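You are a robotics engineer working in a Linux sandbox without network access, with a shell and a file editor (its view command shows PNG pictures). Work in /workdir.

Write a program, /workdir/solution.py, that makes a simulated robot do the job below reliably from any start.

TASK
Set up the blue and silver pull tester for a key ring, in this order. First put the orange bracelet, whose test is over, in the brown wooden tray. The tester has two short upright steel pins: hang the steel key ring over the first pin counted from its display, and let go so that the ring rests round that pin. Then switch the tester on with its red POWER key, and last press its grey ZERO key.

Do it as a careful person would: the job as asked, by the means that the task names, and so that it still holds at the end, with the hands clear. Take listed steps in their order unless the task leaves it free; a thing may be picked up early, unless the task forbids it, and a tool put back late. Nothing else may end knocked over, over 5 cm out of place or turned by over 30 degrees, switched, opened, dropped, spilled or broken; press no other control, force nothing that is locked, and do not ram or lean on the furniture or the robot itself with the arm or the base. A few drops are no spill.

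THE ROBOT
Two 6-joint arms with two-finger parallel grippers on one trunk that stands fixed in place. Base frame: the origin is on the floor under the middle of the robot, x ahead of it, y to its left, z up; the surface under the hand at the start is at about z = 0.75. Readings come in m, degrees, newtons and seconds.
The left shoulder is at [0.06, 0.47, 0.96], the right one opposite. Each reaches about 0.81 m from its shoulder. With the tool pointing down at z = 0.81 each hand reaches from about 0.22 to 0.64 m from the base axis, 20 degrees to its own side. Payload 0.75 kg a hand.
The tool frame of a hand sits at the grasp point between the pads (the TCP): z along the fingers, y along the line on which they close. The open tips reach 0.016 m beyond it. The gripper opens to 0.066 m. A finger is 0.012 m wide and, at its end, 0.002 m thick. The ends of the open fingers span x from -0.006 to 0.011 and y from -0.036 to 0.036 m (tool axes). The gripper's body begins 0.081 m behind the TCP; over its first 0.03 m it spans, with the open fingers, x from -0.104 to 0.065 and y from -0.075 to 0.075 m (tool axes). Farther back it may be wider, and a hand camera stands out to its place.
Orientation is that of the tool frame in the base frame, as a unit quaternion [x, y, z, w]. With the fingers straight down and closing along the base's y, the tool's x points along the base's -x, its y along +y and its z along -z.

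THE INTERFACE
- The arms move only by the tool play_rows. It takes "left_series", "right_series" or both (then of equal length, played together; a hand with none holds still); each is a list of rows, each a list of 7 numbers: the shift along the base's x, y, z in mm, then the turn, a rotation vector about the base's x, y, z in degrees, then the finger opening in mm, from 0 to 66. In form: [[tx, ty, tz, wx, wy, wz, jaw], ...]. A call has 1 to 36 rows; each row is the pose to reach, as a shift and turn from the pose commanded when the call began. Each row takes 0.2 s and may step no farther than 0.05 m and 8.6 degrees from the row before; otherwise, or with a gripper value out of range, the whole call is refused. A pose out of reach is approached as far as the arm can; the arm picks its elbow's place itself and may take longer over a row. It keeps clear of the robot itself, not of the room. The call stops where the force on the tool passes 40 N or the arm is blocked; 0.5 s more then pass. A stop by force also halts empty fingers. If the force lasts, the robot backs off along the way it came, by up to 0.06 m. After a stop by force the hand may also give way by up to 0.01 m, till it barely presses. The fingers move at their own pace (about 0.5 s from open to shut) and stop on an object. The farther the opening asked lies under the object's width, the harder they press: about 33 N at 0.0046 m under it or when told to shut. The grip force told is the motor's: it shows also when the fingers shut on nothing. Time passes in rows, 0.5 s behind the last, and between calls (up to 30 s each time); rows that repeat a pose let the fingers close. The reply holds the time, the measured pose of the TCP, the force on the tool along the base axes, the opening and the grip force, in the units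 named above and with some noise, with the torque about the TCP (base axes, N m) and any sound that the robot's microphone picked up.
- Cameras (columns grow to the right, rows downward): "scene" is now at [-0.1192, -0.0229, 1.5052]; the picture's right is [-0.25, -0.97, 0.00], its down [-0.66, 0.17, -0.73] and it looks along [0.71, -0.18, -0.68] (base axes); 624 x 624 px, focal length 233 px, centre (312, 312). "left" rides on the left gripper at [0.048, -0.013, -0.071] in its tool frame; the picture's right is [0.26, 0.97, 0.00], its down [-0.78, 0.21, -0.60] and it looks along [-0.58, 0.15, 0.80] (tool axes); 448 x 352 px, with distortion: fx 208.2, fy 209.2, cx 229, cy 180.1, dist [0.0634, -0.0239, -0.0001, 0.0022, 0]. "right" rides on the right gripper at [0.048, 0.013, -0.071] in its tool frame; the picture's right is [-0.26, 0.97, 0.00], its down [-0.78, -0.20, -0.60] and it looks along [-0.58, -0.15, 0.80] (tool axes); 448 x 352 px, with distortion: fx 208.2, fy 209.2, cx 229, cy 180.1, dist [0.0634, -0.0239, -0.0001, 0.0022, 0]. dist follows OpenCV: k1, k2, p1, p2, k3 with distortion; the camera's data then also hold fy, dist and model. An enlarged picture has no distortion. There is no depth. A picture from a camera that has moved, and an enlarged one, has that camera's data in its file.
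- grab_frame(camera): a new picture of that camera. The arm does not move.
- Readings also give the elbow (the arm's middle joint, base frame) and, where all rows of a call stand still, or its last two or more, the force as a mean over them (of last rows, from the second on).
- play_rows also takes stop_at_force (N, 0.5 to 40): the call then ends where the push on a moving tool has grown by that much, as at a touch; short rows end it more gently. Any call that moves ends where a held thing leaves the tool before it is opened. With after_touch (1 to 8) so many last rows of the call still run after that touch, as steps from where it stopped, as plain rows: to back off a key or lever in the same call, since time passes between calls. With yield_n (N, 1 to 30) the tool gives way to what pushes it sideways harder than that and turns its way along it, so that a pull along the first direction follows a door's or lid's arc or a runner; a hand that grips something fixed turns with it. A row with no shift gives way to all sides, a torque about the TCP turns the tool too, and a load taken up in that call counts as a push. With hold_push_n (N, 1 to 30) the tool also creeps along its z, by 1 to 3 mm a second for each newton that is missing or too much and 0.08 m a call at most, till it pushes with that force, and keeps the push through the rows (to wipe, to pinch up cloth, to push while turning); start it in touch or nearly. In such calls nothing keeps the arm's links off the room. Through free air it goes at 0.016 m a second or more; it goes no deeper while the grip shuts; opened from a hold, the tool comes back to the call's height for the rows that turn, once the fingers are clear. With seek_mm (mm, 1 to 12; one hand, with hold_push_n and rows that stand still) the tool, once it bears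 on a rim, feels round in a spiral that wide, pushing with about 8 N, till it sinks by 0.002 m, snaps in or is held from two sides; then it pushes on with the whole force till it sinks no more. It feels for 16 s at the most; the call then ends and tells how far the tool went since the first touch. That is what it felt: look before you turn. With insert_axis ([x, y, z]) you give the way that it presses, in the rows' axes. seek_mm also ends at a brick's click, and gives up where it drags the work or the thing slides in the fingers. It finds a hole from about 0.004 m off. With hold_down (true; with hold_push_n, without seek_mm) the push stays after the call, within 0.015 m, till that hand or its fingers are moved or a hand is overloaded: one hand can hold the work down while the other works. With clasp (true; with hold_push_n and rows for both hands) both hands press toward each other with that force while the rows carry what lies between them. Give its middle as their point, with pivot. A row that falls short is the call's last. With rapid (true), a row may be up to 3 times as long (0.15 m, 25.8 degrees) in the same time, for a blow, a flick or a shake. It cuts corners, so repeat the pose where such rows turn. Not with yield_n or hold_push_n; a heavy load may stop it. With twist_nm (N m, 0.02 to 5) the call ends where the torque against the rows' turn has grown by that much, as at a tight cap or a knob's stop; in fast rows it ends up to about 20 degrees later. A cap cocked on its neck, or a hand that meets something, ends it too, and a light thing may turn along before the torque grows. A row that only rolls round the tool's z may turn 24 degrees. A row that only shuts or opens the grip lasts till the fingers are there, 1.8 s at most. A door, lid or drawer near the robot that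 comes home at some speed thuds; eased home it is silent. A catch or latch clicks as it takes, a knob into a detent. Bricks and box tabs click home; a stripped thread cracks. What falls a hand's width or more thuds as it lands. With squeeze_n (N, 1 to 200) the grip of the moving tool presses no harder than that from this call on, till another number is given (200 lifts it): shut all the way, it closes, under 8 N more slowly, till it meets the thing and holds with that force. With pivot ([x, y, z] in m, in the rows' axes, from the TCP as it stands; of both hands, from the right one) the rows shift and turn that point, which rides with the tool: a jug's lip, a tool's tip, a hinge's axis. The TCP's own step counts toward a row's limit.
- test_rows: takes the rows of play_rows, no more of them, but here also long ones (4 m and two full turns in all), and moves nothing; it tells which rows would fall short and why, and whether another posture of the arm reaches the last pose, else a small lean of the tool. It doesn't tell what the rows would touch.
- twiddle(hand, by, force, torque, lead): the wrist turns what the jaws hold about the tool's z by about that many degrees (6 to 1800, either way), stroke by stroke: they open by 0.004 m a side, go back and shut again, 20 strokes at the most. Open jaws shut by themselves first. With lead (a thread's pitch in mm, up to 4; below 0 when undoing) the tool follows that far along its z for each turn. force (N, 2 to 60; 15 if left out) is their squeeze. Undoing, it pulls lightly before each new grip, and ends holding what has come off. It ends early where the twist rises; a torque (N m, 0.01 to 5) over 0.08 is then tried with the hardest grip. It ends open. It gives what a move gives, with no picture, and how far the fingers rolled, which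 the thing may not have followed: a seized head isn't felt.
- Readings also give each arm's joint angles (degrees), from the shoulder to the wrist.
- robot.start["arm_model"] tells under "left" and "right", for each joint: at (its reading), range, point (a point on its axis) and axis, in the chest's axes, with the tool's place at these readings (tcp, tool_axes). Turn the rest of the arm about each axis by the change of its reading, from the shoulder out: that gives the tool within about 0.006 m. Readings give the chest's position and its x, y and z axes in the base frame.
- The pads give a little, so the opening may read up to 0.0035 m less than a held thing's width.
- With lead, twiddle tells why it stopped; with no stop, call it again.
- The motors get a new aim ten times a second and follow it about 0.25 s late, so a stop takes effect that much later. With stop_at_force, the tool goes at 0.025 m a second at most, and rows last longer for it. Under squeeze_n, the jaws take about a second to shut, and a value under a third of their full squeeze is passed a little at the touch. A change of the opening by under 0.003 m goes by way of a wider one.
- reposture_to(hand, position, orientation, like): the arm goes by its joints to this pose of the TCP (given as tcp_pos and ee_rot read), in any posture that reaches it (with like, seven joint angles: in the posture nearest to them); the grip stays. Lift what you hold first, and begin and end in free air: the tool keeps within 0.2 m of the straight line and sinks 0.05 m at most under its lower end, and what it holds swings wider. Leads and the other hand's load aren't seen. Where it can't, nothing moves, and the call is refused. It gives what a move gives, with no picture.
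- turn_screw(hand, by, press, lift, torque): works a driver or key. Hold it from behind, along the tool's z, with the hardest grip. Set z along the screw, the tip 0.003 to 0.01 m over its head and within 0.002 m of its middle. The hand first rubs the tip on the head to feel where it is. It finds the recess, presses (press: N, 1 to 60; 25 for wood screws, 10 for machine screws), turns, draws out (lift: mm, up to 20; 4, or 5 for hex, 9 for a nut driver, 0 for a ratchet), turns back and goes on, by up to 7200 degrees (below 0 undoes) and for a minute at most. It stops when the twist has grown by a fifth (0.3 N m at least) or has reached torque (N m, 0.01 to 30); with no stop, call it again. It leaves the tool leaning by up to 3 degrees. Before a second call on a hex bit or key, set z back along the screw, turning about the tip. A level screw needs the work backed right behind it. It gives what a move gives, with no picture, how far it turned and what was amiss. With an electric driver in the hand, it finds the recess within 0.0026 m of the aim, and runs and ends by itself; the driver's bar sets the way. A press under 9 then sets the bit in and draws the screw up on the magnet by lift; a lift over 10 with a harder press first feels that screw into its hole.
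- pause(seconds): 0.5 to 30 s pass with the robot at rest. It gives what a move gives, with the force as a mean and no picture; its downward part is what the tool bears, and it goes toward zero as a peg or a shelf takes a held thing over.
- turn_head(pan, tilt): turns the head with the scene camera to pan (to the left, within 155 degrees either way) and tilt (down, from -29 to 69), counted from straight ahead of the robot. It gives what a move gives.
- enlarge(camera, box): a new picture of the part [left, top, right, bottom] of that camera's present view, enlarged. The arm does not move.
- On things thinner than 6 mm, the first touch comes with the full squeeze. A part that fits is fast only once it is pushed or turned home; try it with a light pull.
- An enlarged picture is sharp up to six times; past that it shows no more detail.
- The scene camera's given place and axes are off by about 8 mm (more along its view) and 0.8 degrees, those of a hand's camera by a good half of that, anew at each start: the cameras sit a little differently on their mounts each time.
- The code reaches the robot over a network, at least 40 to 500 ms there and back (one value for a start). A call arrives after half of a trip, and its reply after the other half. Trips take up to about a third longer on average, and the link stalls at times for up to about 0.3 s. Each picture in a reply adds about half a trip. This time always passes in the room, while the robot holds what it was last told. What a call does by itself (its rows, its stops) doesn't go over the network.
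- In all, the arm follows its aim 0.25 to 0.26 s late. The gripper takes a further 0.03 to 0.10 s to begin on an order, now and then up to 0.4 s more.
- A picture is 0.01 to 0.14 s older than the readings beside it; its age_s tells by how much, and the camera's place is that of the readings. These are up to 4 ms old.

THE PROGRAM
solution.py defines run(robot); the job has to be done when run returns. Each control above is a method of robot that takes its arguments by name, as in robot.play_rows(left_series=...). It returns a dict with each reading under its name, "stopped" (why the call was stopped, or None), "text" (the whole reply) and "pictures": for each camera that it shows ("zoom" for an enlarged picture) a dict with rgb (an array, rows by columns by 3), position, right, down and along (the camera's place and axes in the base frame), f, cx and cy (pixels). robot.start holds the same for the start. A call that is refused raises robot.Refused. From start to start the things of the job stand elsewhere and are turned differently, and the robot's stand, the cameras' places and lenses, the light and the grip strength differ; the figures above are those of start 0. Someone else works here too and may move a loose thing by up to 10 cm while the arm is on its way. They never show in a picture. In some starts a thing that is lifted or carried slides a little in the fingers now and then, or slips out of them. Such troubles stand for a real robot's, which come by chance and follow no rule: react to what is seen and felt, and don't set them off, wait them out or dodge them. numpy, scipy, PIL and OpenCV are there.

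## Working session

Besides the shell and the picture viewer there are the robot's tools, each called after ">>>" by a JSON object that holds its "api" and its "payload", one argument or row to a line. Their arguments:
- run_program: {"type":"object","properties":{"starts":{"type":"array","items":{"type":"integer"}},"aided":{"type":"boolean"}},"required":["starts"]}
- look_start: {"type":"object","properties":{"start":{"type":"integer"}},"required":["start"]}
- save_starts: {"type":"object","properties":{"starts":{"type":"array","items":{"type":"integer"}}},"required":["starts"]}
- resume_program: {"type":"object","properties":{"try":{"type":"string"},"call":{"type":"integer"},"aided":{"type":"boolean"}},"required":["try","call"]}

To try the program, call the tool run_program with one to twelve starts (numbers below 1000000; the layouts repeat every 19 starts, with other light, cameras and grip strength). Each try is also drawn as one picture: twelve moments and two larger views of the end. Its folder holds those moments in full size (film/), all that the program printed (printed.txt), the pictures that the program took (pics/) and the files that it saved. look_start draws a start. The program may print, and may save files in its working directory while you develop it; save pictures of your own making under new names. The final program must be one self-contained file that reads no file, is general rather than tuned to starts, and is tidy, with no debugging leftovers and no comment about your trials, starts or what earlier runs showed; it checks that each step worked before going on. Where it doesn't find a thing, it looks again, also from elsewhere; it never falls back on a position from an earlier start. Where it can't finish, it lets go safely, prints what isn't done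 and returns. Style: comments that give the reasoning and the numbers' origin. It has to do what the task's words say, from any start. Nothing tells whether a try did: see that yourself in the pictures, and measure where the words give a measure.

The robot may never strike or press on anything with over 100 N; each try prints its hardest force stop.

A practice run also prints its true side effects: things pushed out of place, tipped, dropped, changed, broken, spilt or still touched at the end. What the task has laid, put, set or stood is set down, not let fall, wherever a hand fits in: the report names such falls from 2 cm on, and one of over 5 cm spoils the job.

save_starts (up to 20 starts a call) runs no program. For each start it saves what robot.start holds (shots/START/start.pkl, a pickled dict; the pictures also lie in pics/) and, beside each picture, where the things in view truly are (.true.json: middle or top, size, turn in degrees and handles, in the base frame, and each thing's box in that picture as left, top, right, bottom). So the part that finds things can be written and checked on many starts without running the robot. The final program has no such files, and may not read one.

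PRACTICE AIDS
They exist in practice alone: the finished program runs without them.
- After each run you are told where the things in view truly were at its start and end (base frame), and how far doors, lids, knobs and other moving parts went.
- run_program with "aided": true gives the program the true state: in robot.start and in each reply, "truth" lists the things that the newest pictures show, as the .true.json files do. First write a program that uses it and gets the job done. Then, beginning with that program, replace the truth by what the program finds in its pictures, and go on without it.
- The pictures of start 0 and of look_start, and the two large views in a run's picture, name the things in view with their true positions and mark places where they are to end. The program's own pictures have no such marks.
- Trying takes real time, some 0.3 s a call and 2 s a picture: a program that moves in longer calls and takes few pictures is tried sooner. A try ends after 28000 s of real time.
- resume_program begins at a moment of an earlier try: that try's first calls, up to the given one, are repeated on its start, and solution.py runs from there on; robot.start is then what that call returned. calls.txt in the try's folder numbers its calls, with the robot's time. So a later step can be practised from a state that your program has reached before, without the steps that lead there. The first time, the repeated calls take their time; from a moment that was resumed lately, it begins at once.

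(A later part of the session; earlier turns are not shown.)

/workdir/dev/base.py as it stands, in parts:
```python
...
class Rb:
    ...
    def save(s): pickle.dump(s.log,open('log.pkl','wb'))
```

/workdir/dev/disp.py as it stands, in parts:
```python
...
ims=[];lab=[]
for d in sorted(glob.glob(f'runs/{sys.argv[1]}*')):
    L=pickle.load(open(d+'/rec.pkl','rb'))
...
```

View /workdir/runs/027_start44/film.png

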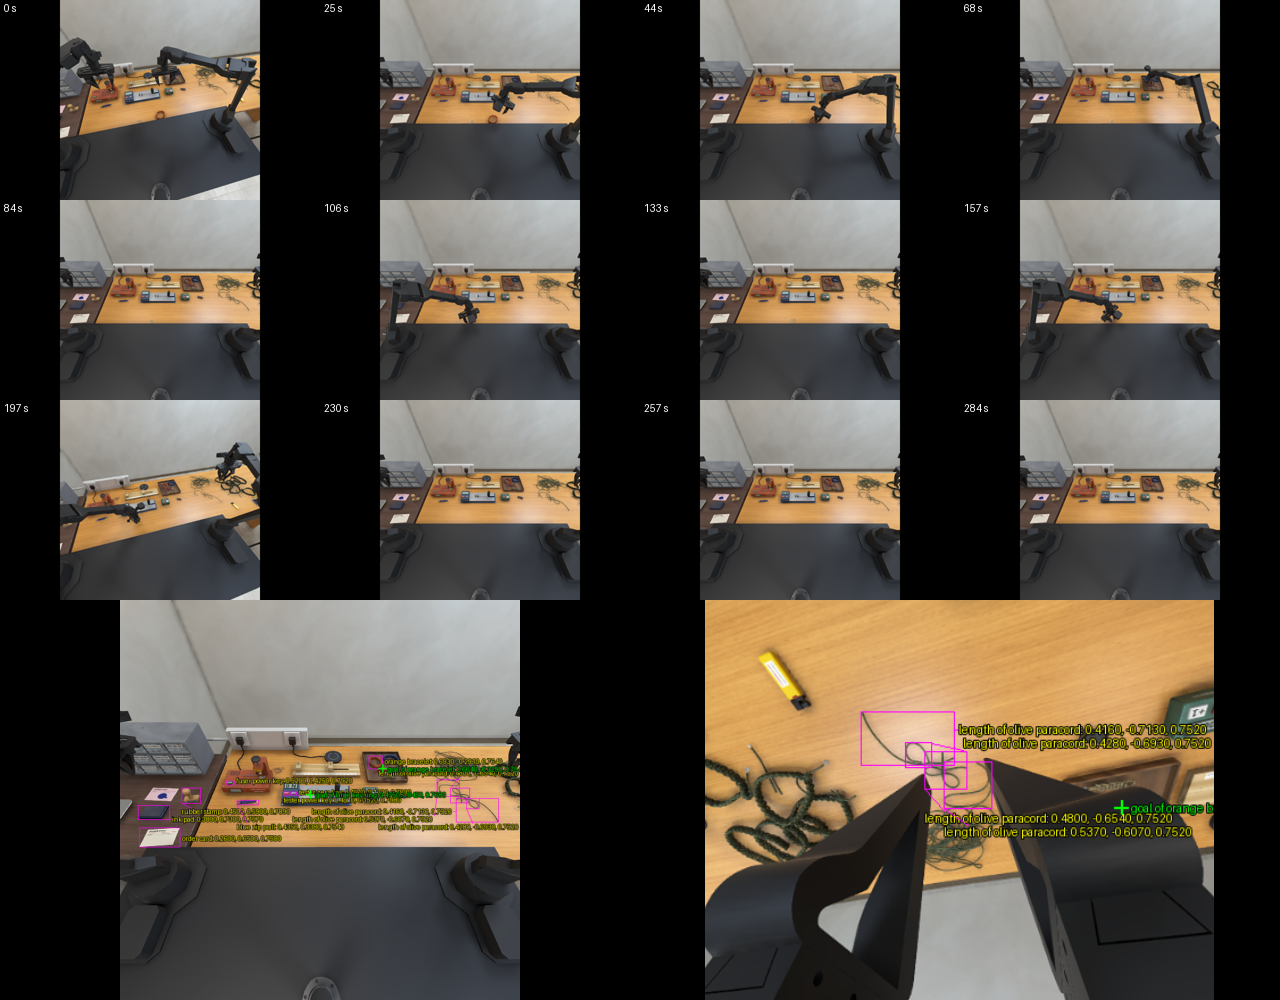

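```bash
cd /workdir && cat > dev/ends.py <<'E'
import sys,glob,cv2,numpy as np
from PIL import Image
ims=[]
for d in sorted(glob.glob(f'runs/{sys.argv[1]}*')):
    p=sorted(glob.glob(d+'/pics/*_zoom.png'))[-1]
    im=np.array(Image.open(p).convert('RGB'));h,w=im.shape[:2]
    c=cv2.resize(im[int(h*.36):int(h*.76),int(w*.33):int(w*.99)],(400,243),interpolation=cv2.INTER_CUBIC)
    cv2.putText(c,d.split('_')[-1],(5,20),0,0.6,(255,255,0),2)
    ims.append(c)
while len(ims)%3: ims.append(np.zeros_like(ims[0]))
Image.fromarray(np.vstack([np.hstack(ims[i:i+3]) for i in range(0,len(ims),3)])).save('pics/ends.png')
E
python3 dev/ends.py 027
```

```text
(no output)
```

View /workdir/pics/ends.png

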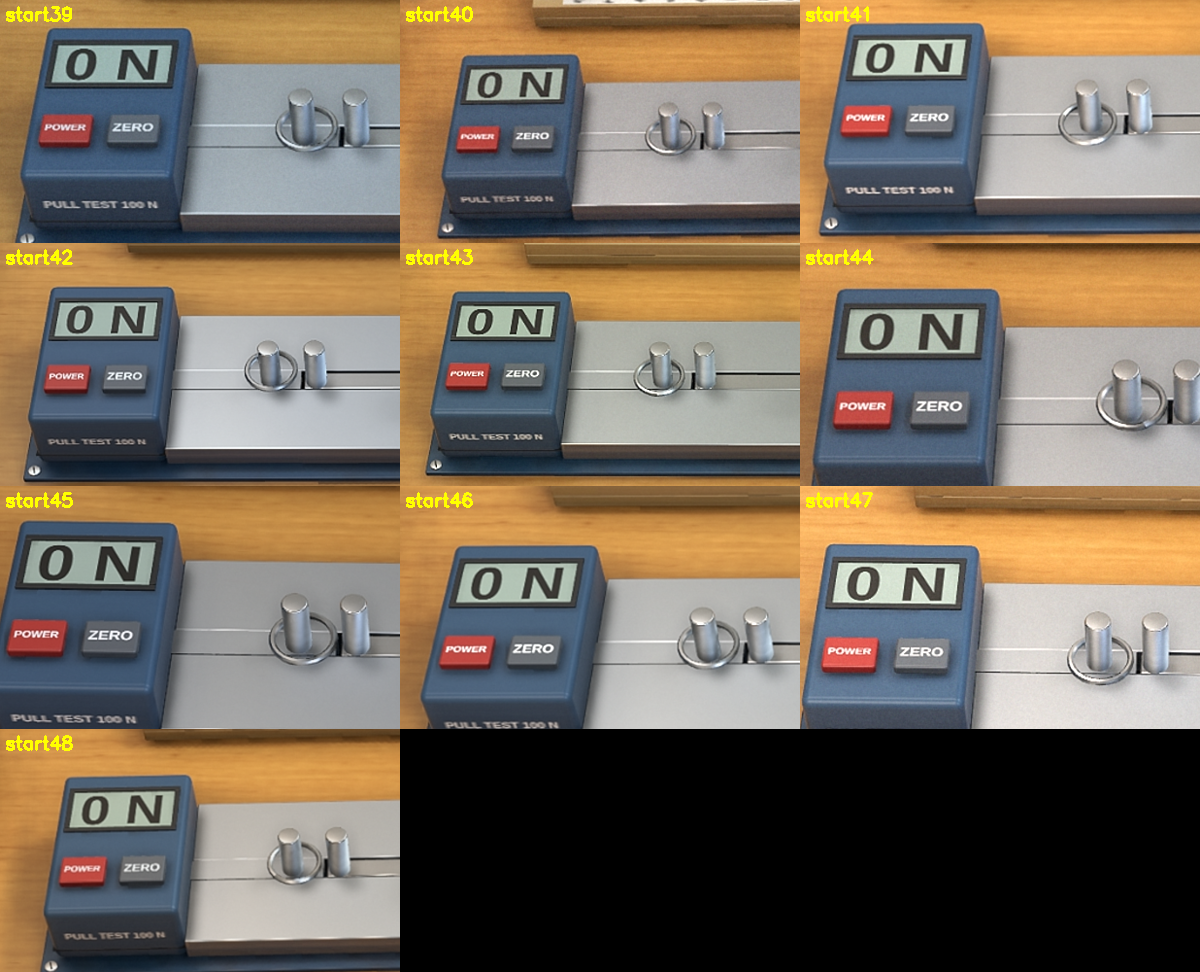

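>>> {"api": "run_program", "payload": {
  "starts": [49,50,51,52,53,54,55,56,57,123456,777777,999999],
  "aided": false
}}

```text
start 49: the program ran to its end; ended at 197 s after 146 calls; force stops 0; side effects: none; picture: runs/028_start49/film.png
truly, at the start (base frame, m): orange bracelet middle [0.23, -0.248, 0.759], turned -47.0 degrees; wooden tray top [0.665, -0.33, 0.754], turned -90.0 degrees; large key ring middle [0.273, 0.074, 0.752], turned -25.0 degrees; tester pins top [0.475, 0.03, 0.768], turned -90.0 degrees; tester power key middle [0.451, 0.152, 0.798], slid to -0.0 (shut 0.0, open 0.002); tester zero key middle [0.451, 0.12, 0.798], slid to -0.0 (shut 0.0, open 0.002); counter clear key middle [0.456, -0.214, 0.787], slid to -0.0 (shut 0.0, open 0.002); counter add key middle [0.456, -0.246, 0.787], slid to -0.0 (shut 0.0, open 0.002); tester slide middle [0.475, -0.053, 0.789], slid to -0.0 (shut 0.0, open 0.045); tally counter middle [0.47, -0.23, 0.767], turned -90.0 degrees; fuser plunger middle [0.55, 0.28, 0.886], slid to -0.0 (shut 0.0, open 0.022); blue zip pull middle [0.435, 0.338, 0.754], turned -85.0 degrees; black buckle middle [0.478, -0.366, 0.754], turned -20.0 degrees; jig slider middle [0.635, -0.05, 0.783], slid to 0.0 (shut 0.0, open 0.08); cord end fuser middle [0.55, 0.35, 0.813], turned -90.0 degrees; tan zip pull middle [0.59, -0.337, 0.759], turned -96.0 degrees
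truly, at the end (base frame, m): orange bracelet middle [0.702, -0.289, 0.764], turned -167.0 degrees; wooden tray top [0.665, -0.33, 0.754], turned -90.0 degrees; large key ring middle [0.478, 0.043, 0.77], turned -26.0 degrees; tester pins top [0.475, 0.03, 0.768], turned -90.0 degrees; tester power key middle [0.451, 0.152, 0.798], slid to -0.0 (shut 0.0, open 0.002); tester zero key middle [0.451, 0.12, 0.798], slid to -0.0 (shut 0.0, open 0.002); rubber stamp middle [0.45, 0.59, 0.789], turned -80.0 degrees; order card middle [0.26, 0.65, 0.75], turned -86.0 degrees; ink pad middle [0.38, 0.73, 0.757], turned -90.0 degrees; fuser power key middle [0.52, 0.425, 0.792], slid to -0.0 (shut 0.0, open 0.002); length of olive paracord middle [0.428, -0.693, 0.752]; red bead middle [0.635, 0.647, 0.897], turned -90.0 degrees; red bead middle [0.631, 0.669, 0.897], turned -90.0 degrees; length of olive paracord middle [0.416, -0.713, 0.752]; length of olive paracord middle [0.48, -0.654, 0.752]; blue zip pull middle [0.435, 0.338, 0.754], turned -85.0 degrees
truly, parts that move: tester power key slides from 0 (shut) to 2 (open) mm: -0 at the start, -0 to 1.5 on the way, -0 at the end; tester zero key slides from 0 (shut) to 2 (open) mm: -0 at the start, -0 to 1.5 on the way, -0 at the end; counter clear key slides from 0 (shut) to 2 (open) mm: -0 at the start, -0 to -0 on the way, -0 at the end; counter add key slides from 0 (shut) to 2 (open) mm: -0 at the start, -0 to -0 on the way, -0 at the end; tester slide slides from 0 (shut) to 45 (open) mm: -0 at the start, -0 to -0 on the way, -0 at the end; fuser plunger slides from 0 (shut) to 22 (open) mm: -0 at the start, -0 to -0 on the way, -0 at the end; jig slider slides from 0 (shut) to 80 (open) mm: 0 at the start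, 0 to 0 on the way, 0 at the end; fuser power key slides from 0 (shut) to 2 (open) mm: -0 at the start, -0 to -0 on the way, -0 at the end
All four steps are done.

start 50: the program ran to its end; ended at 212 s after 144 calls; force stops 0; side effects: none; picture: runs/028_start50/film.png
truly, at the start (base frame, m): orange bracelet middle [0.315, -0.125, 0.759], turned -22.0 degrees; wooden tray top [0.665, -0.33, 0.754], turned -90.0 degrees; large key ring middle [0.322, 0.13, 0.752], turned 88.0 degrees; tester pins top [0.475, 0.03, 0.768], turned -90.0 degrees; tester power key middle [0.451, 0.152, 0.798], slid to -0.0 (shut 0.0, open 0.002); tester zero key middle [0.451, 0.12, 0.798], slid to -0.0 (shut 0.0, open 0.002); tester slide middle [0.475, -0.053, 0.789], slid to -0.0 (shut 0.0, open 0.045); counter clear key middle [0.456, -0.214, 0.787], slid to -0.0 (shut 0.0, open 0.002); counter add key middle [0.456, -0.246, 0.787], slid to -0.0 (shut 0.0, open 0.002); tally counter middle [0.47, -0.23, 0.767], turned -90.0 degrees; jig slider middle [0.635, -0.05, 0.783], slid to 0.0 (shut 0.0, open 0.08); fuser plunger middle [0.55, 0.28, 0.886], slid to -0.0 (shut 0.0, open 0.022); black buckle middle [0.478, -0.366, 0.754], turned -20.0 degrees; bracelet jig middle [0.635, -0.03, 0.784], turned -90.0 degrees; black buckle tongue middle [0.472, -0.382, 0.754], turned -20.0 degrees; tan zip pull middle [0.59, -0.337, 0.759], turned -96.0 degrees
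truly, at the end (base frame, m): orange bracelet middle [0.694, -0.301, 0.764], turned -90.0 degrees; wooden tray top [0.666, -0.33, 0.754], turned -90.0 degrees; large key ring middle [0.48, 0.042, 0.77], turned 89.0 degrees; tester pins top [0.475, 0.03, 0.768], turned -90.0 degrees; tester power key middle [0.451, 0.152, 0.798], slid to -0.0 (shut 0.0, open 0.002); tester zero key middle [0.451, 0.12, 0.798], slid to -0.0 (shut 0.0, open 0.002); rubber stamp middle [0.45, 0.59, 0.789], turned -80.0 degrees; order card middle [0.26, 0.65, 0.75], turned -86.0 degrees; ink pad middle [0.38, 0.73, 0.757], turned -90.0 degrees; fuser power key middle [0.52, 0.425, 0.792], slid to -0.0 (shut 0.0, open 0.002); length of olive paracord middle [0.428, -0.693, 0.752]; length of olive paracord middle [0.416, -0.713, 0.752]; length of olive paracord middle [0.479, -0.655, 0.752]; blue zip pull middle [0.435, 0.338, 0.754], turned -85.0 degrees; fuser plunger middle [0.55, 0.28, 0.886], slid to -0.0 (shut 0.0, open 0.022); black buckle tongue middle [0.472, -0.382, 0.754], turned -20.0 degrees
truly, parts that move: tester power key slides from 0 (shut) to 2 (open) mm: -0 at the start, -0 to 1.5 on the way, -0 at the end; tester zero key slides from 0 (shut) to 2 (open) mm: -0 at the start, -0 to 1.5 on the way, -0 at the end; tester slide slides from 0 (shut) to 45 (open) mm: -0 at the start, -0 to -0 on the way, -0 at the end; counter clear key slides from 0 (shut) to 2 (open) mm: -0 at the start, -0 to -0 on the way, -0 at the end; counter add key slides from 0 (shut) to 2 (open) mm: -0 at the start, -0 to -0 on the way, -0 at the end; jig slider slides from 0 (shut) to 80 (open) mm: 0 at the start, 0 to 0 on the way, 0 at the end; fuser plunger slides from 0 (shut) to 22 (open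) mm: -0 at the start, -0 to -0 on the way, -0 at the end; fuser power key slides from 0 (shut) to 2 (open) mm: -0 at the start, -0 to -0 on the way, -0 at the end
All four steps are done.

start 51: the program ran to its end; ended at 251 s after 144 calls; force stops 0; side effects: none; picture: runs/028_start51/film.png
truly, at the start (base frame, m): orange bracelet middle [0.251, -0.023, 0.759], turned -110.0 degrees; wooden tray top [0.715, -0.28, 0.754], turned -90.0 degrees; large key ring middle [0.363, 0.205, 0.752], turned -60.0 degrees; tester pins top [0.525, 0.08, 0.768], turned -90.0 degrees; tester power key middle [0.501, 0.202, 0.798], slid to -0.0 (shut 0.0, open 0.002); tester zero key middle [0.501, 0.17, 0.798], slid to -0.0 (shut 0.0, open 0.002); tester slide middle [0.525, -0.003, 0.789], slid to -0.0 (shut 0.0, open 0.045); counter clear key middle [0.506, -0.164, 0.787], slid to -0.0 (shut 0.0, open 0.002); counter add key middle [0.506, -0.196, 0.787], slid to -0.0 (shut 0.0, open 0.002); tally counter middle [0.52, -0.18, 0.767], turned -90.0 degrees; fuser plunger middle [0.6, 0.33, 0.886], slid to -0.0 (shut 0.0, open 0.022); black buckle middle [0.528, -0.316, 0.754], turned -20.0 degrees; jig slider middle [0.685, 0.0, 0.783], slid to 0.0 (shut 0.0, open 0.08); blue zip pull middle [0.485, 0.388, 0.754], turned -85.0 degrees; black buckle tongue middle [0.522, -0.332, 0.754], turned -20.0 degrees; bracelet jig middle [0.685, 0.02, 0.784], turned -90.0 degrees
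truly, at the end (base frame, m): orange bracelet middle [0.746, -0.245, 0.764], turned 145.0 degrees; wooden tray top [0.715, -0.28, 0.754], turned -90.0 degrees; large key ring middle [0.529, 0.093, 0.77], turned -47.0 degrees; tester pins top [0.525, 0.08, 0.768], turned -90.0 degrees; tester power key middle [0.501, 0.202, 0.798], slid to -0.0 (shut 0.0, open 0.002); tester zero key middle [0.501, 0.17, 0.798], slid to -0.0 (shut 0.0, open 0.002); order card middle [0.31, 0.7, 0.75], turned -86.0 degrees; rubber stamp middle [0.5, 0.64, 0.789], turned -80.0 degrees; length of olive paracord middle [0.478, -0.643, 0.752]; length of olive paracord middle [0.466, -0.663, 0.752]; fuser power key middle [0.57, 0.475, 0.792], slid to -0.0 (shut 0.0, open 0.002); blue zip pull middle [0.485, 0.388, 0.754], turned -85.0 degrees; lighter button middle [0.348, -0.786, 0.755], slid to -0.0 (shut 0.0, open 0.004); ink pad middle [0.43, 0.78, 0.757], turned -90.0 degrees; yellow lighter middle [0.313, -0.795, 0.756], turned -177.0 degrees; length of olive paracord middle [0.529, -0.605, 0.752]
truly, parts that move: tester power key slides from 0 (shut) to 2 (open) mm: -0 at the start, -0 to 1.5 on the way, -0 at the end; tester zero key slides from 0 (shut) to 2 (open) mm: -0 at the start, -0 to 1.5 on the way, -0 at the end; tester slide slides from 0 (shut) to 45 (open) mm: -0 at the start, -0 to -0 on the way, -0 at the end; counter clear key slides from 0 (shut) to 2 (open) mm: -0 at the start, -0 to -0 on the way, -0 at the end; counter add key slides from 0 (shut) to 2 (open) mm: -0 at the start, -0 to -0 on the way, -0 at the end; fuser plunger slides from 0 (shut) to 22 (open) mm: -0 at the start, -0 to -0 on the way, -0 at the end; jig slider slides from 0 (shut) to 80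 (open) mm: 0 at the start, 0 to 0 on the way, 0 at the end; fuser power key slides from 0 (shut) to 2 (open) mm: -0 at the start, -0 to -0 on the way, -0 at the end
All four steps are done.

start 52: the program ran to its end; ended at 224 s after 150 calls; force stops 0; side effects: none; picture: runs/028_start52/film.png
truly, at the start (base frame, m): orange bracelet middle [0.246, -0.132, 0.759], turned -100.0 degrees; wooden tray top [0.715, -0.28, 0.754], turned -90.0 degrees; large key ring middle [0.376, 0.163, 0.752], turned 8.0 degrees; tester pins top [0.525, 0.08, 0.768], turned -90.0 degrees; tester power key middle [0.501, 0.202, 0.798], slid to -0.0 (shut 0.0, open 0.002); tester zero key middle [0.501, 0.17, 0.798], slid to -0.0 (shut 0.0, open 0.002); fuser plunger middle [0.6, 0.33, 0.886], slid to -0.0 (shut 0.0, open 0.022); blue zip pull middle [0.485, 0.388, 0.754], turned -85.0 degrees; tester slide middle [0.525, -0.003, 0.789], slid to -0.0 (shut 0.0, open 0.045); counter clear key middle [0.506, -0.164, 0.787], slid to -0.0 (shut 0.0, open 0.002); counter add key middle [0.506, -0.196, 0.787], slid to -0.0 (shut 0.0, open 0.002); cord end fuser middle [0.6, 0.4, 0.813], turned -90.0 degrees; tally counter middle [0.52, -0.18, 0.767], turned -90.0 degrees; fuser power key middle [0.57, 0.475, 0.792], slid to -0.0 (shut 0.0, open 0.002)
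truly, at the end (base frame, m): orange bracelet middle [0.751, -0.252, 0.764], turned 152.0 degrees; wooden tray top [0.716, -0.281, 0.754], turned -90.0 degrees; large key ring middle [0.528, 0.094, 0.77], turned -2.0 degrees; tester pins top [0.525, 0.08, 0.768], turned -90.0 degrees; tester power key middle [0.501, 0.202, 0.798], slid to -0.0 (shut 0.0, open 0.002); tester zero key middle [0.501, 0.17, 0.798], slid to -0.0 (shut 0.0, open 0.002); order card middle [0.31, 0.7, 0.75], turned -86.0 degrees; rubber stamp middle [0.5, 0.64, 0.789], turned -80.0 degrees; fuser power key middle [0.57, 0.475, 0.792], slid to -0.0 (shut 0.0, open 0.002); length of olive paracord middle [0.478, -0.643, 0.752]; length of olive paracord middle [0.466, -0.663, 0.752]; blue zip pull middle [0.485, 0.388, 0.754], turned -85.0 degrees; ink pad middle [0.43, 0.78, 0.757], turned -90.0 degrees; lighter button middle [0.348, -0.786, 0.755], slid to -0.0 (shut 0.0, open 0.004); yellow lighter middle [0.313, -0.795, 0.756], turned -177.0 degrees; fuser plunger middle [0.6, 0.33, 0.886], slid to -0.0 (shut 0.0, open 0.022)
truly, parts that move: tester power key slides from 0 (shut) to 2 (open) mm: -0 at the start, -0 to 1.5 on the way, -0 at the end; tester zero key slides from 0 (shut) to 2 (open) mm: -0 at the start, -0 to 1.5 on the way, -0 at the end; fuser plunger slides from 0 (shut) to 22 (open) mm: -0 at the start, -0 to -0 on the way, -0 at the end; tester slide slides from 0 (shut) to 45 (open) mm: -0 at the start, -0 to -0 on the way, -0 at the end; counter clear key slides from 0 (shut) to 2 (open) mm: -0 at the start, -0 to -0 on the way, -0 at the end; counter add key slides from 0 (shut) to 2 (open) mm: -0 at the start, -0 to -0 on the way, -0 at the end; fuser power key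 slides from 0 (shut) to 2 (open) mm: -0 at the start, -0 to -0 on the way, -0 at the end; jig slider slides from 0 (shut) to 80 (open) mm: 0 at the start, 0 to 0 on the way, 0 at the end
All four steps are done.

start 53: the program ran to its end; ended at 216 s after 152 calls; force stops 0; side effects: none; picture: runs/028_start53/film.png
truly, at the start (base frame, m): orange bracelet middle [0.315, -0.075, 0.759], turned -49.0 degrees; wooden tray top [0.665, -0.33, 0.754], turned -90.0 degrees; large key ring middle [0.331, 0.041, 0.752], turned 42.0 degrees; tester pins top [0.475, 0.03, 0.768], turned -90.0 degrees; tester power key middle [0.451, 0.152, 0.798], slid to -0.0 (shut 0.0, open 0.002); tester zero key middle [0.451, 0.12, 0.798], slid to -0.0 (shut 0.0, open 0.002); counter clear key middle [0.456, -0.214, 0.787], slid to -0.0 (shut 0.0, open 0.002); tester slide middle [0.475, -0.053, 0.789], slid to -0.0 (shut 0.0, open 0.045); counter add key middle [0.456, -0.246, 0.787], slid to -0.0 (shut 0.0, open 0.002); tally counter middle [0.47, -0.23, 0.767], turned -90.0 degrees; fuser plunger middle [0.55, 0.28, 0.886], slid to -0.0 (shut 0.0, open 0.022); blue zip pull middle [0.435, 0.338, 0.754], turned -85.0 degrees; black buckle middle [0.478, -0.366, 0.754], turned -20.0 degrees; jig slider middle [0.635, -0.05, 0.783], slid to 0.0 (shut 0.0, open 0.08); black buckle tongue middle [0.472, -0.382, 0.754], turned -20.0 degrees; cord end fuser middle [0.55, 0.35, 0.813], turned -90.0 degrees
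truly, at the end (base frame, m): orange bracelet middle [0.686, -0.305, 0.764], turned -118.0 degrees; wooden tray top [0.663, -0.328, 0.754], turned -90.0 degrees; large key ring middle [0.478, 0.043, 0.77], turned 42.0 degrees; tester pins top [0.475, 0.03, 0.768], turned -90.0 degrees; tester power key middle [0.451, 0.152, 0.798], slid to -0.0 (shut 0.0, open 0.002); tester zero key middle [0.451, 0.12, 0.798], slid to -0.0 (shut 0.0, open 0.002); rubber stamp middle [0.45, 0.59, 0.789], turned -80.0 degrees; order card middle [0.26, 0.65, 0.75], turned -86.0 degrees; ink pad middle [0.38, 0.73, 0.757], turned -90.0 degrees; fuser power key middle [0.52, 0.425, 0.792], slid to -0.0 (shut 0.0, open 0.002); length of olive paracord middle [0.428, -0.693, 0.752]; red bead middle [0.635, 0.647, 0.897], turned -90.0 degrees; red bead middle [0.631, 0.669, 0.897], turned -90.0 degrees; length of olive paracord middle [0.416, -0.713, 0.752]; length of olive paracord middle [0.48, -0.654, 0.752]; blue zip pull middle [0.435, 0.338, 0.754], turned -85.0 degrees
truly, parts that move: tester power key slides from 0 (shut) to 2 (open) mm: -0 at the start, -0 to 1.5 on the way, -0 at the end; tester zero key slides from 0 (shut) to 2 (open) mm: -0 at the start, -0 to 1.5 on the way, -0 at the end; counter clear key slides from 0 (shut) to 2 (open) mm: -0 at the start, -0 to -0 on the way, -0 at the end; tester slide slides from 0 (shut) to 45 (open) mm: -0 at the start, -0 to -0 on the way, -0 at the end; counter add key slides from 0 (shut) to 2 (open) mm: -0 at the start, -0 to -0 on the way, -0 at the end; fuser plunger slides from 0 (shut) to 22 (open) mm: -0 at the start, -0 to -0 on the way, -0 at the end; jig slider slides from 0 (shut) to 80 (open) mm: 0 at the start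, 0 to 0 on the way, 0 at the end; fuser power key slides from 0 (shut) to 2 (open) mm: -0 at the start, -0 to -0 on the way, -0 at the end
All four steps are done.

start 54: the program ran to its end; ended at 194 s after 149 calls; force stops 0; side effects: none; picture: runs/028_start54/film.png
truly, at the start (base frame, m): orange bracelet middle [0.262, -0.222, 0.759], turned 80.0 degrees; wooden tray top [0.665, -0.28, 0.754], turned -90.0 degrees; large key ring middle [0.318, 0.004, 0.752], turned 147.0 degrees; tester pins top [0.475, 0.08, 0.768], turned -90.0 degrees; tester power key middle [0.451, 0.202, 0.798], slid to -0.0 (shut 0.0, open 0.002); tester zero key middle [0.451, 0.17, 0.798], slid to -0.0 (shut 0.0, open 0.002); counter clear key middle [0.456, -0.164, 0.787], slid to -0.0 (shut 0.0, open 0.002); counter add key middle [0.456, -0.196, 0.787], slid to -0.0 (shut 0.0, open 0.002); tester slide middle [0.475, -0.003, 0.789], slid to -0.0 (shut 0.0, open 0.045); tally counter middle [0.47, -0.18, 0.767], turned -90.0 degrees; fuser plunger middle [0.55, 0.33, 0.886], slid to -0.0 (shut 0.0, open 0.022); black buckle middle [0.478, -0.316, 0.754], turned -20.0 degrees; black buckle tongue middle [0.472, -0.332, 0.754], turned -20.0 degrees; blue zip pull middle [0.435, 0.388, 0.754], turned -85.0 degrees; jig slider middle [0.635, 0.0, 0.783], slid to 0.0 (shut 0.0, open 0.08); tan zip pull middle [0.59, -0.287, 0.759], turned -96.0 degrees
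truly, at the end (base frame, m): orange bracelet middle [0.7, -0.245, 0.764], turned -10.0 degrees; wooden tray top [0.667, -0.279, 0.754], turned -90.0 degrees; large key ring middle [0.475, 0.094, 0.77], turned 130.0 degrees; tester pins top [0.475, 0.08, 0.768], turned -90.0 degrees; tester power key middle [0.451, 0.202, 0.798], slid to -0.0 (shut 0.0, open 0.002); tester zero key middle [0.451, 0.17, 0.798], slid to -0.0 (shut 0.0, open 0.002); rubber stamp middle [0.45, 0.64, 0.789], turned -80.0 degrees; order card middle [0.26, 0.7, 0.75], turned -86.0 degrees; fuser power key middle [0.52, 0.475, 0.792], slid to -0.0 (shut 0.0, open 0.002); length of olive paracord middle [0.428, -0.643, 0.752]; length of olive paracord middle [0.416, -0.663, 0.752]; blue zip pull middle [0.435, 0.388, 0.754], turned -85.0 degrees; ink pad middle [0.38, 0.78, 0.757], turned -90.0 degrees; length of olive paracord middle [0.48, -0.604, 0.752]; fuser plunger middle [0.55, 0.33, 0.886], slid to -0.0 (shut 0.0, open 0.022); lighter button middle [0.298, -0.786, 0.755], slid to -0.0 (shut 0.0, open 0.004)
truly, parts that move: tester power key slides from 0 (shut) to 2 (open) mm: -0 at the start, -0 to 1.5 on the way, -0 at the end; tester zero key slides from 0 (shut) to 2 (open) mm: -0 at the start, -0 to 1.5 on the way, -0 at the end; counter clear key slides from 0 (shut) to 2 (open) mm: -0 at the start, -0 to -0 on the way, -0 at the end; counter add key slides from 0 (shut) to 2 (open) mm: -0 at the start, -0 to -0 on the way, -0 at the end; tester slide slides from 0 (shut) to 45 (open) mm: -0 at the start, -0 to -0 on the way, -0 at the end; fuser plunger slides from 0 (shut) to 22 (open) mm: -0 at the start, -0 to -0 on the way, -0 at the end; jig slider slides from 0 (shut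) to 80 (open) mm: 0 at the start, 0 to 0 on the way, 0 at the end; fuser power key slides from 0 (shut) to 2 (open) mm: -0 at the start, -0 to -0 on the way, -0 at the end
All four steps are done.

start 55: the program ran to its end; ended at 224 s after 156 calls; force stops 0; side effects: none; picture: runs/028_start55/film.png
truly, at the start (base frame, m): orange bracelet middle [0.352, -0.083, 0.759], turned -144.0 degrees; wooden tray top [0.715, -0.28, 0.754], turned -90.0 degrees; tester pins top [0.525, 0.08, 0.768], turned -90.0 degrees; tester power key middle [0.501, 0.202, 0.798], slid to -0.0 (shut 0.0, open 0.002); tester zero key middle [0.501, 0.17, 0.798], slid to -0.0 (shut 0.0, open 0.002); counter clear key middle [0.506, -0.164, 0.787], slid to -0.0 (shut 0.0, open 0.002); counter add key middle [0.506, -0.196, 0.787], slid to -0.0 (shut 0.0, open 0.002); tally counter middle [0.52, -0.18, 0.767], turned -90.0 degrees; tester slide middle [0.525, -0.003, 0.789], slid to -0.0 (shut 0.0, open 0.045); black buckle middle [0.528, -0.316, 0.754], turned -20.0 degrees; fuser plunger middle [0.6, 0.33, 0.886], slid to -0.0 (shut 0.0, open 0.022); tan zip pull middle [0.64, -0.287, 0.759], turned -96.0 degrees
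truly, at the end (base frame, m): orange bracelet middle [0.743, -0.26, 0.764], turned 167.0 degrees; wooden tray top [0.716, -0.279, 0.754], turned -90.0 degrees; large key ring middle [0.526, 0.093, 0.77], turned 42.0 degrees; tester pins top [0.525, 0.08, 0.768], turned -90.0 degrees; tester power key middle [0.501, 0.202, 0.798], slid to -0.0 (shut 0.0, open 0.002); tester zero key middle [0.501, 0.17, 0.798], slid to -0.0 (shut 0.0, open 0.002); order card middle [0.31, 0.7, 0.75], turned -86.0 degrees; rubber stamp middle [0.5, 0.64, 0.789], turned -80.0 degrees; fuser power key middle [0.57, 0.475, 0.792], slid to -0.0 (shut 0.0, open 0.002); length of olive paracord middle [0.466, -0.663, 0.752]; length of olive paracord middle [0.478, -0.643, 0.752]; blue zip pull middle [0.485, 0.388, 0.754], turned -85.0 degrees; lighter button middle [0.348, -0.786, 0.755], slid to -0.0 (shut 0.0, open 0.004); yellow lighter middle [0.313, -0.795, 0.756], turned -177.0 degrees; fuser plunger middle [0.6, 0.33, 0.886], slid to -0.0 (shut 0.0, open 0.022); ink pad middle [0.43, 0.78, 0.757], turned -90.0 degrees
truly, parts that move: tester power key slides from 0 (shut) to 2 (open) mm: -0 at the start, -0 to 1.5 on the way, -0 at the end; tester zero key slides from 0 (shut) to 2 (open) mm: -0 at the start, -0 to 1.5 on the way, -0 at the end; counter clear key slides from 0 (shut) to 2 (open) mm: -0 at the start, -0 to -0 on the way, -0 at the end; counter add key slides from 0 (shut) to 2 (open) mm: -0 at the start, -0 to -0 on the way, -0 at the end; tester slide slides from 0 (shut) to 45 (open) mm: -0 at the start, -0 to -0 on the way, -0 at the end; fuser plunger slides from 0 (shut) to 22 (open) mm: -0 at the start, -0 to -0 on the way, -0 at the end; fuser power key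 slides from 0 (shut) to 2 (open) mm: -0 at the start, -0 to -0 on the way, -0 at the end; jig slider slides from 0 (shut) to 80 (open) mm: 0 at the start, 0 to 0 on the way, 0 at the end
All four steps are done.

start 56: the program ran to its end; ended at 255 s after 159 calls; force stops 0; side effects: none; picture: runs/028_start56/film.png
truly, at the start (base frame, m): orange bracelet middle [0.265, -0.087, 0.759], turned -6.0 degrees; wooden tray top [0.715, -0.28, 0.754], turned -90.0 degrees; large key ring middle [0.384, 0.132, 0.752], turned 117.0 degrees; tester pins top [0.525, 0.08, 0.768], turned -90.0 degrees; tester power key middle [0.501, 0.202, 0.798], slid to -0.0 (shut 0.0, open 0.002); tester zero key middle [0.501, 0.17, 0.798], slid to -0.0 (shut 0.0, open 0.002); counter clear key middle [0.506, -0.164, 0.787], slid to -0.0 (shut 0.0, open 0.002); counter add key middle [0.506, -0.196, 0.787], slid to -0.0 (shut 0.0, open 0.002); tester slide middle [0.525, -0.003, 0.789], slid to -0.0 (shut 0.0, open 0.045); tally counter middle [0.52, -0.18, 0.767], turned -90.0 degrees; fuser plunger middle [0.6, 0.33, 0.886], slid to -0.0 (shut 0.0, open 0.022); black buckle middle [0.528, -0.316, 0.754], turned -20.0 degrees; blue zip pull middle [0.485, 0.388, 0.754], turned -85.0 degrees; cord end fuser middle [0.6, 0.4, 0.813], turned -90.0 degrees; jig slider middle [0.685, 0.0, 0.783], slid to 0.0 (shut 0.0, open 0.08); tan zip pull middle [0.64, -0.287, 0.759], turned -96.0 degrees
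truly, at the end (base frame, m): orange bracelet middle [0.736, -0.252, 0.764], turned -119.0 degrees; wooden tray top [0.714, -0.279, 0.754], turned -90.0 degrees; large key ring middle [0.53, 0.091, 0.77], turned 134.0 degrees; tester pins top [0.525, 0.08, 0.768], turned -90.0 degrees; tester power key middle [0.501, 0.202, 0.798], slid to -0.0 (shut 0.0, open 0.002); tester zero key middle [0.501, 0.17, 0.798], slid to -0.0 (shut 0.0, open 0.002); order card middle [0.31, 0.7, 0.75], turned -86.0 degrees; rubber stamp middle [0.5, 0.64, 0.789], turned -80.0 degrees; length of olive paracord middle [0.478, -0.643, 0.752]; length of olive paracord middle [0.466, -0.663, 0.752]; fuser power key middle [0.57, 0.475, 0.792], slid to -0.0 (shut 0.0, open 0.002); lighter button middle [0.348, -0.786, 0.755], slid to -0.0 (shut 0.0, open 0.004); yellow lighter middle [0.313, -0.795, 0.756], turned -177.0 degrees; ink pad middle [0.43, 0.78, 0.757], turned -90.0 degrees; blue zip pull middle [0.485, 0.388, 0.754], turned -85.0 degrees; length of olive paracord middle [0.53, -0.604, 0.752]
truly, parts that move: tester power key slides from 0 (shut) to 2 (open) mm: -0 at the start, -0 to 1.5 on the way, -0 at the end; tester zero key slides from 0 (shut) to 2 (open) mm: -0 at the start, -0 to 1.5 on the way, -0 at the end; counter clear key slides from 0 (shut) to 2 (open) mm: -0 at the start, -0 to -0 on the way, -0 at the end; counter add key slides from 0 (shut) to 2 (open) mm: -0 at the start, -0 to -0 on the way, -0 at the end; tester slide slides from 0 (shut) to 45 (open) mm: -0 at the start, -0 to -0 on the way, -0 at the end; fuser plunger slides from 0 (shut) to 22 (open) mm: -0 at the start, -0 to -0 on the way, -0 at the end; jig slider slides from 0 (shut) to 80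 (open) mm: 0 at the start, 0 to 0 on the way, 0 at the end; fuser power key slides from 0 (shut) to 2 (open) mm: -0 at the start, -0 to -0 on the way, -0 at the end
All four steps are done.

start 57: the program ran to its end; ended at 193 s after 144 calls; force stops 0; side effects: none; picture: runs/028_start57/film.png
truly, at the start (base frame, m): orange bracelet middle [0.328, -0.331, 0.759], turned -5.0 degrees; wooden tray top [0.665, -0.38, 0.754], turned -90.0 degrees; large key ring middle [0.367, 0.013, 0.752], turned 179.0 degrees; tester pins top [0.475, -0.02, 0.768], turned -90.0 degrees; tester power key middle [0.451, 0.102, 0.798], slid to -0.0 (shut 0.0, open 0.002); tester zero key middle [0.451, 0.07, 0.798], slid to -0.0 (shut 0.0, open 0.002); counter clear key middle [0.456, -0.264, 0.787], slid to -0.0 (shut 0.0, open 0.002); counter add key middle [0.456, -0.296, 0.787], slid to -0.0 (shut 0.0, open 0.002); tester slide middle [0.475, -0.103, 0.789], slid to -0.0 (shut 0.0, open 0.045); fuser plunger middle [0.55, 0.23, 0.886], slid to -0.0 (shut 0.0, open 0.022); tally counter middle [0.47, -0.28, 0.767], turned -90.0 degrees; blue zip pull middle [0.435, 0.288, 0.754], turned -85.0 degrees; black buckle middle [0.478, -0.416, 0.754], turned -20.0 degrees; black buckle tongue middle [0.472, -0.432, 0.754], turned -20.0 degrees; cord end fuser middle [0.55, 0.3, 0.813], turned -90.0 degrees; jig slider middle [0.635, -0.1, 0.783], slid to 0.0 (shut 0.0, open 0.08)
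truly, at the end (base frame, m): orange bracelet middle [0.698, -0.344, 0.764], turned -59.0 degrees; wooden tray top [0.666, -0.38, 0.754], turned -90.0 degrees; large key ring middle [0.476, -0.008, 0.77], turned 178.0 degrees; tester pins top [0.475, -0.02, 0.768], turned -90.0 degrees; tester power key middle [0.451, 0.102, 0.798], slid to -0.0 (shut 0.0, open 0.002); tester zero key middle [0.451, 0.07, 0.798], slid to -0.0 (shut 0.0, open 0.002); order card middle [0.26, 0.6, 0.75], turned -86.0 degrees; rubber stamp middle [0.45, 0.54, 0.789], turned -80.0 degrees; ink pad middle [0.38, 0.68, 0.757], turned -90.0 degrees; red bead middle [0.632, 0.619, 0.897], turned -90.0 degrees; red bead middle [0.636, 0.597, 0.897], turned -90.0 degrees; black buckle tongue middle [0.472, -0.432, 0.754], turned -20.0 degrees; blotted order slip middle [0.485, 0.7, 0.751], its own corners [[0.451, 0.765, 0.75], [0.444, 0.638, 0.75], [0.52, 0.635, 0.75], [0.526, 0.761, 0.751]], 100% lying open; fuser power key middle [0.52, 0.375, 0.792], slid to -0.0 (shut 0.0, open 0.002); length of olive paracord middle [0.428, -0.743, 0.752]; black buckle middle [0.478, -0.416, 0.754], turned -20.0 degrees
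truly, parts that move: tester power key slides from 0 (shut) to 2 (open) mm: -0 at the start, -0 to 1.5 on the way, -0 at the end; tester zero key slides from 0 (shut) to 2 (open) mm: -0 at the start, -0 to 1.5 on the way, -0 at the end; counter clear key slides from 0 (shut) to 2 (open) mm: -0 at the start, -0 to -0 on the way, -0 at the end; counter add key slides from 0 (shut) to 2 (open) mm: -0 at the start, -0 to -0 on the way, -0 at the end; tester slide slides from 0 (shut) to 45 (open) mm: -0 at the start, -0 to -0 on the way, -0 at the end; fuser plunger slides from 0 (shut) to 22 (open) mm: -0 at the start, -0 to -0 on the way, -0 at the end; jig slider slides from 0 (shut) to 80 (open) mm: 0 at the start, 0 to 0 on the way, 0 at the end; black buckle left prong turns from 0 (shut) to 11 (open) degrees: -0 at the start, -0 to -0 on the way, -0 at the end
All four steps are done.

start 123456: the program ran to its end; ended at 197 s after 148 calls; force stops 0; side effects: none; picture: runs/028_start123456/film.png
truly, at the start (base frame, m): orange bracelet middle [0.251, -0.023, 0.759], turned -110.0 degrees; wooden tray top [0.715, -0.28, 0.754], turned -90.0 degrees; large key ring middle [0.363, 0.205, 0.752], turned -60.0 degrees; tester pins top [0.525, 0.08, 0.768], turned -90.0 degrees; tester power key middle [0.501, 0.202, 0.798], slid to -0.0 (shut 0.0, open 0.002); tester zero key middle [0.501, 0.17, 0.798], slid to -0.0 (shut 0.0, open 0.002); fuser plunger middle [0.6, 0.33, 0.886], slid to -0.0 (shut 0.0, open 0.022); blue zip pull middle [0.485, 0.388, 0.754], turned -85.0 degrees; counter clear key middle [0.506, -0.164, 0.787], slid to -0.0 (shut 0.0, open 0.002); cord end fuser middle [0.6, 0.4, 0.813], turned -90.0 degrees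; tester slide middle [0.525, -0.003, 0.789], slid to -0.0 (shut 0.0, open 0.045); counter add key middle [0.506, -0.196, 0.787], slid to -0.0 (shut 0.0, open 0.002); tally counter middle [0.52, -0.18, 0.767], turned -90.0 degrees; fuser power key middle [0.57, 0.475, 0.792], slid to -0.0 (shut 0.0, open 0.002)
truly, at the end (base frame, m): orange bracelet middle [0.75, -0.246, 0.764], turned 140.0 degrees; wooden tray top [0.715, -0.28, 0.754], turned -90.0 degrees; large key ring middle [0.527, 0.093, 0.77], turned -45.0 degrees; tester pins top [0.525, 0.08, 0.768], turned -90.0 degrees; tester power key middle [0.501, 0.202, 0.798], slid to -0.0 (shut 0.0, open 0.002); tester zero key middle [0.501, 0.17, 0.798], slid to -0.0 (shut 0.0, open 0.002); order card middle [0.31, 0.7, 0.75], turned -86.0 degrees; rubber stamp middle [0.5, 0.64, 0.789], turned -80.0 degrees; fuser power key middle [0.57, 0.475, 0.792], slid to -0.0 (shut 0.0, open 0.002); length of olive paracord middle [0.478, -0.643, 0.752]; length of olive paracord middle [0.466, -0.663, 0.752]; blue zip pull middle [0.485, 0.388, 0.754], turned -85.0 degrees; ink pad middle [0.43, 0.78, 0.757], turned -90.0 degrees; lighter button middle [0.348, -0.786, 0.755], slid to -0.0 (shut 0.0, open 0.004); fuser plunger middle [0.6, 0.33, 0.886], slid to -0.0 (shut 0.0, open 0.022); length of olive paracord middle [0.529, -0.605, 0.752]
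truly, parts that move: tester power key slides from 0 (shut) to 2 (open) mm: -0 at the start, -0 to 1.5 on the way, -0 at the end; tester zero key slides from 0 (shut) to 2 (open) mm: -0 at the start, -0 to 1.5 on the way, -0 at the end; fuser plunger slides from 0 (shut) to 22 (open) mm: -0 at the start, -0 to -0 on the way, -0 at the end; counter clear key slides from 0 (shut) to 2 (open) mm: -0 at the start, -0 to -0 on the way, -0 at the end; tester slide slides from 0 (shut) to 45 (open) mm: -0 at the start, -0 to -0 on the way, -0 at the end; counter add key slides from 0 (shut) to 2 (open) mm: -0 at the start, -0 to -0 on the way, -0 at the end; fuser power key slides from 0 (shut) to 2 (open) mm: -0 at the start, -0 to -0 on the way, -0 at the end; jig slider slides from 0 (shut) to 80 (open) mm: 0 at the start, 0 to 0 on the way, 0 at the end
All four steps are done.

start 777777: the program ran to its end; ended at 237 s after 144 calls; force stops 0; side effects: none; picture: runs/028_start777777/film.png
truly, at the start (base frame, m): orange bracelet middle [0.315, -0.125, 0.759], turned -22.0 degrees; wooden tray top [0.665, -0.33, 0.754], turned -90.0 degrees; large key ring middle [0.322, 0.13, 0.752], turned 88.0 degrees; tester pins top [0.475, 0.03, 0.768], turned -90.0 degrees; tester power key middle [0.451, 0.152, 0.798], slid to -0.0 (shut 0.0, open 0.002); tester zero key middle [0.451, 0.12, 0.798], slid to -0.0 (shut 0.0, open 0.002); tester slide middle [0.475, -0.053, 0.789], slid to -0.0 (shut 0.0, open 0.045); counter clear key middle [0.456, -0.214, 0.787], slid to -0.0 (shut 0.0, open 0.002); counter add key middle [0.456, -0.246, 0.787], slid to -0.0 (shut 0.0, open 0.002); fuser plunger middle [0.55, 0.28, 0.886], slid to -0.0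 (shut 0.0, open 0.022); tally counter middle [0.47, -0.23, 0.767], turned -90.0 degrees; blue zip pull middle [0.435, 0.338, 0.754], turned -85.0 degrees; jig slider middle [0.635, -0.05, 0.783], slid to 0.0 (shut 0.0, open 0.08); cord end fuser middle [0.55, 0.35, 0.813], turned -90.0 degrees; black buckle middle [0.478, -0.366, 0.754], turned -20.0 degrees; bracelet jig middle [0.635, -0.03, 0.784], turned -90.0 degrees
truly, at the end (base frame, m): orange bracelet middle [0.69, -0.296, 0.764], turned -80.0 degrees; wooden tray top [0.665, -0.33, 0.754], turned -90.0 degrees; large key ring middle [0.476, 0.044, 0.77], turned 88.0 degrees; tester pins top [0.475, 0.03, 0.768], turned -90.0 degrees; tester power key middle [0.451, 0.152, 0.798], slid to -0.0 (shut 0.0, open 0.002); tester zero key middle [0.451, 0.12, 0.798], slid to -0.0 (shut 0.0, open 0.002); rubber stamp middle [0.45, 0.59, 0.789], turned -80.0 degrees; order card middle [0.26, 0.65, 0.75], turned -86.0 degrees; ink pad middle [0.38, 0.73, 0.757], turned -90.0 degrees; fuser power key middle [0.52, 0.425, 0.792], slid to -0.0 (shut 0.0, open 0.002); length of olive paracord middle [0.428, -0.693, 0.752]; length of olive paracord middle [0.416, -0.713, 0.752]; length of olive paracord middle [0.48, -0.654, 0.752]; blue zip pull middle [0.435, 0.338, 0.754], turned -85.0 degrees; fuser plunger middle [0.55, 0.28, 0.886], slid to -0.0 (shut 0.0, open 0.022); black buckle tongue middle [0.472, -0.382, 0.754], turned -20.0 degrees
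truly, parts that move: tester power key slides from 0 (shut) to 2 (open) mm: -0 at the start, -0 to 1.5 on the way, -0 at the end; tester zero key slides from 0 (shut) to 2 (open) mm: -0 at the start, -0 to 1.5 on the way, -0 at the end; tester slide slides from 0 (shut) to 45 (open) mm: -0 at the start, -0 to -0 on the way, -0 at the end; counter clear key slides from 0 (shut) to 2 (open) mm: -0 at the start, -0 to -0 on the way, -0 at the end; counter add key slides from 0 (shut) to 2 (open) mm: -0 at the start, -0 to -0 on the way, -0 at the end; fuser plunger slides from 0 (shut) to 22 (open) mm: -0 at the start, -0 to -0 on the way, -0 at the end; jig slider slides from 0 (shut) to 80 (open) mm: 0 at the start, 0 to 0 on the way, 0 at the end; fuser power key slides from 0 (shut) to 2 (open) mm: -0 at the start, -0 to -0 on the way, -0 at the end
All four steps are done.

start 999999: the program ran to its end; ended at 199 s after 145 calls; force stops 0; side effects: none; picture: runs/028_start999999/film.png
truly, at the start (base frame, m): orange bracelet middle [0.347, -0.257, 0.759], turned -136.0 degrees; wooden tray top [0.665, -0.28, 0.754], turned -90.0 degrees; large key ring middle [0.318, 0.188, 0.752], turned 122.0 degrees; tester pins top [0.475, 0.08, 0.768], turned -90.0 degrees; tester power key middle [0.451, 0.202, 0.798], slid to -0.0 (shut 0.0, open 0.002); tester zero key middle [0.451, 0.17, 0.798], slid to -0.0 (shut 0.0, open 0.002); counter clear key middle [0.456, -0.164, 0.787], slid to -0.0 (shut 0.0, open 0.002); counter add key middle [0.456, -0.196, 0.787], slid to -0.0 (shut 0.0, open 0.002); tester slide middle [0.475, -0.003, 0.789], slid to -0.0 (shut 0.0, open 0.045); tally counter middle [0.47, -0.18, 0.767], turned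 -90.0 degrees; fuser plunger middle [0.55, 0.33, 0.886], slid to -0.0 (shut 0.0, open 0.022); black buckle middle [0.478, -0.316, 0.754], turned -20.0 degrees; blue zip pull middle [0.435, 0.388, 0.754], turned -85.0 degrees; jig slider middle [0.635, 0.0, 0.783], slid to 0.0 (shut 0.0, open 0.08); tan zip pull middle [0.59, -0.287, 0.759], turned -96.0 degrees; bracelet jig middle [0.635, 0.02, 0.784], turned -90.0 degrees
truly, at the end (base frame, m): orange bracelet middle [0.696, -0.246, 0.764], turned 176.0 degrees; wooden tray top [0.665, -0.281, 0.754], turned -90.0 degrees; large key ring middle [0.478, 0.094, 0.77], turned 133.0 degrees; tester pins top [0.475, 0.08, 0.768], turned -90.0 degrees; tester power key middle [0.451, 0.202, 0.798], slid to -0.0 (shut 0.0, open 0.002); tester zero key middle [0.451, 0.17, 0.798], slid to -0.0 (shut 0.0, open 0.002); rubber stamp middle [0.45, 0.64, 0.789], turned -80.0 degrees; order card middle [0.26, 0.7, 0.75], turned -86.0 degrees; fuser power key middle [0.52, 0.475, 0.792], slid to -0.0 (shut 0.0, open 0.002); length of olive paracord middle [0.428, -0.643, 0.752]; length of olive paracord middle [0.416, -0.663, 0.752]; fuser plunger middle [0.55, 0.33, 0.886], slid to -0.0 (shut 0.0, open 0.022); blue zip pull middle [0.435, 0.388, 0.754], turned -85.0 degrees; length of olive paracord middle [0.48, -0.604, 0.752]; ink pad middle [0.38, 0.78, 0.757], turned -90.0 degrees; lighter button middle [0.298, -0.786, 0.755], slid to -0.0 (shut 0.0, open 0.004)
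truly, parts that move: tester power key slides from 0 (shut) to 2 (open) mm: -0 at the start, -0 to 1.5 on the way, -0 at the end; tester zero key slides from 0 (shut) to 2 (open) mm: -0 at the start, -0 to 1.5 on the way, -0 at the end; counter clear key slides from 0 (shut) to 2 (open) mm: -0 at the start, -0 to -0 on the way, -0 at the end; counter add key slides from 0 (shut) to 2 (open) mm: -0 at the start, -0 to -0 on the way, -0 at the end; tester slide slides from 0 (shut) to 45 (open) mm: -0 at the start, -0 to -0 on the way, -0 at the end; fuser plunger slides from 0 (shut) to 22 (open) mm: -0 at the start, -0 to -0 on the way, -0 at the end; jig slider slides from 0 (shut) to 80 (open) mm: 0 at the start, 0 to 0 on the way, 0 at the end; fuser power key slides from 0 (shut) to 2 (open) mm: -0 at the start, -0 to -0 on the way, -0 at the end
All four steps are done.
```

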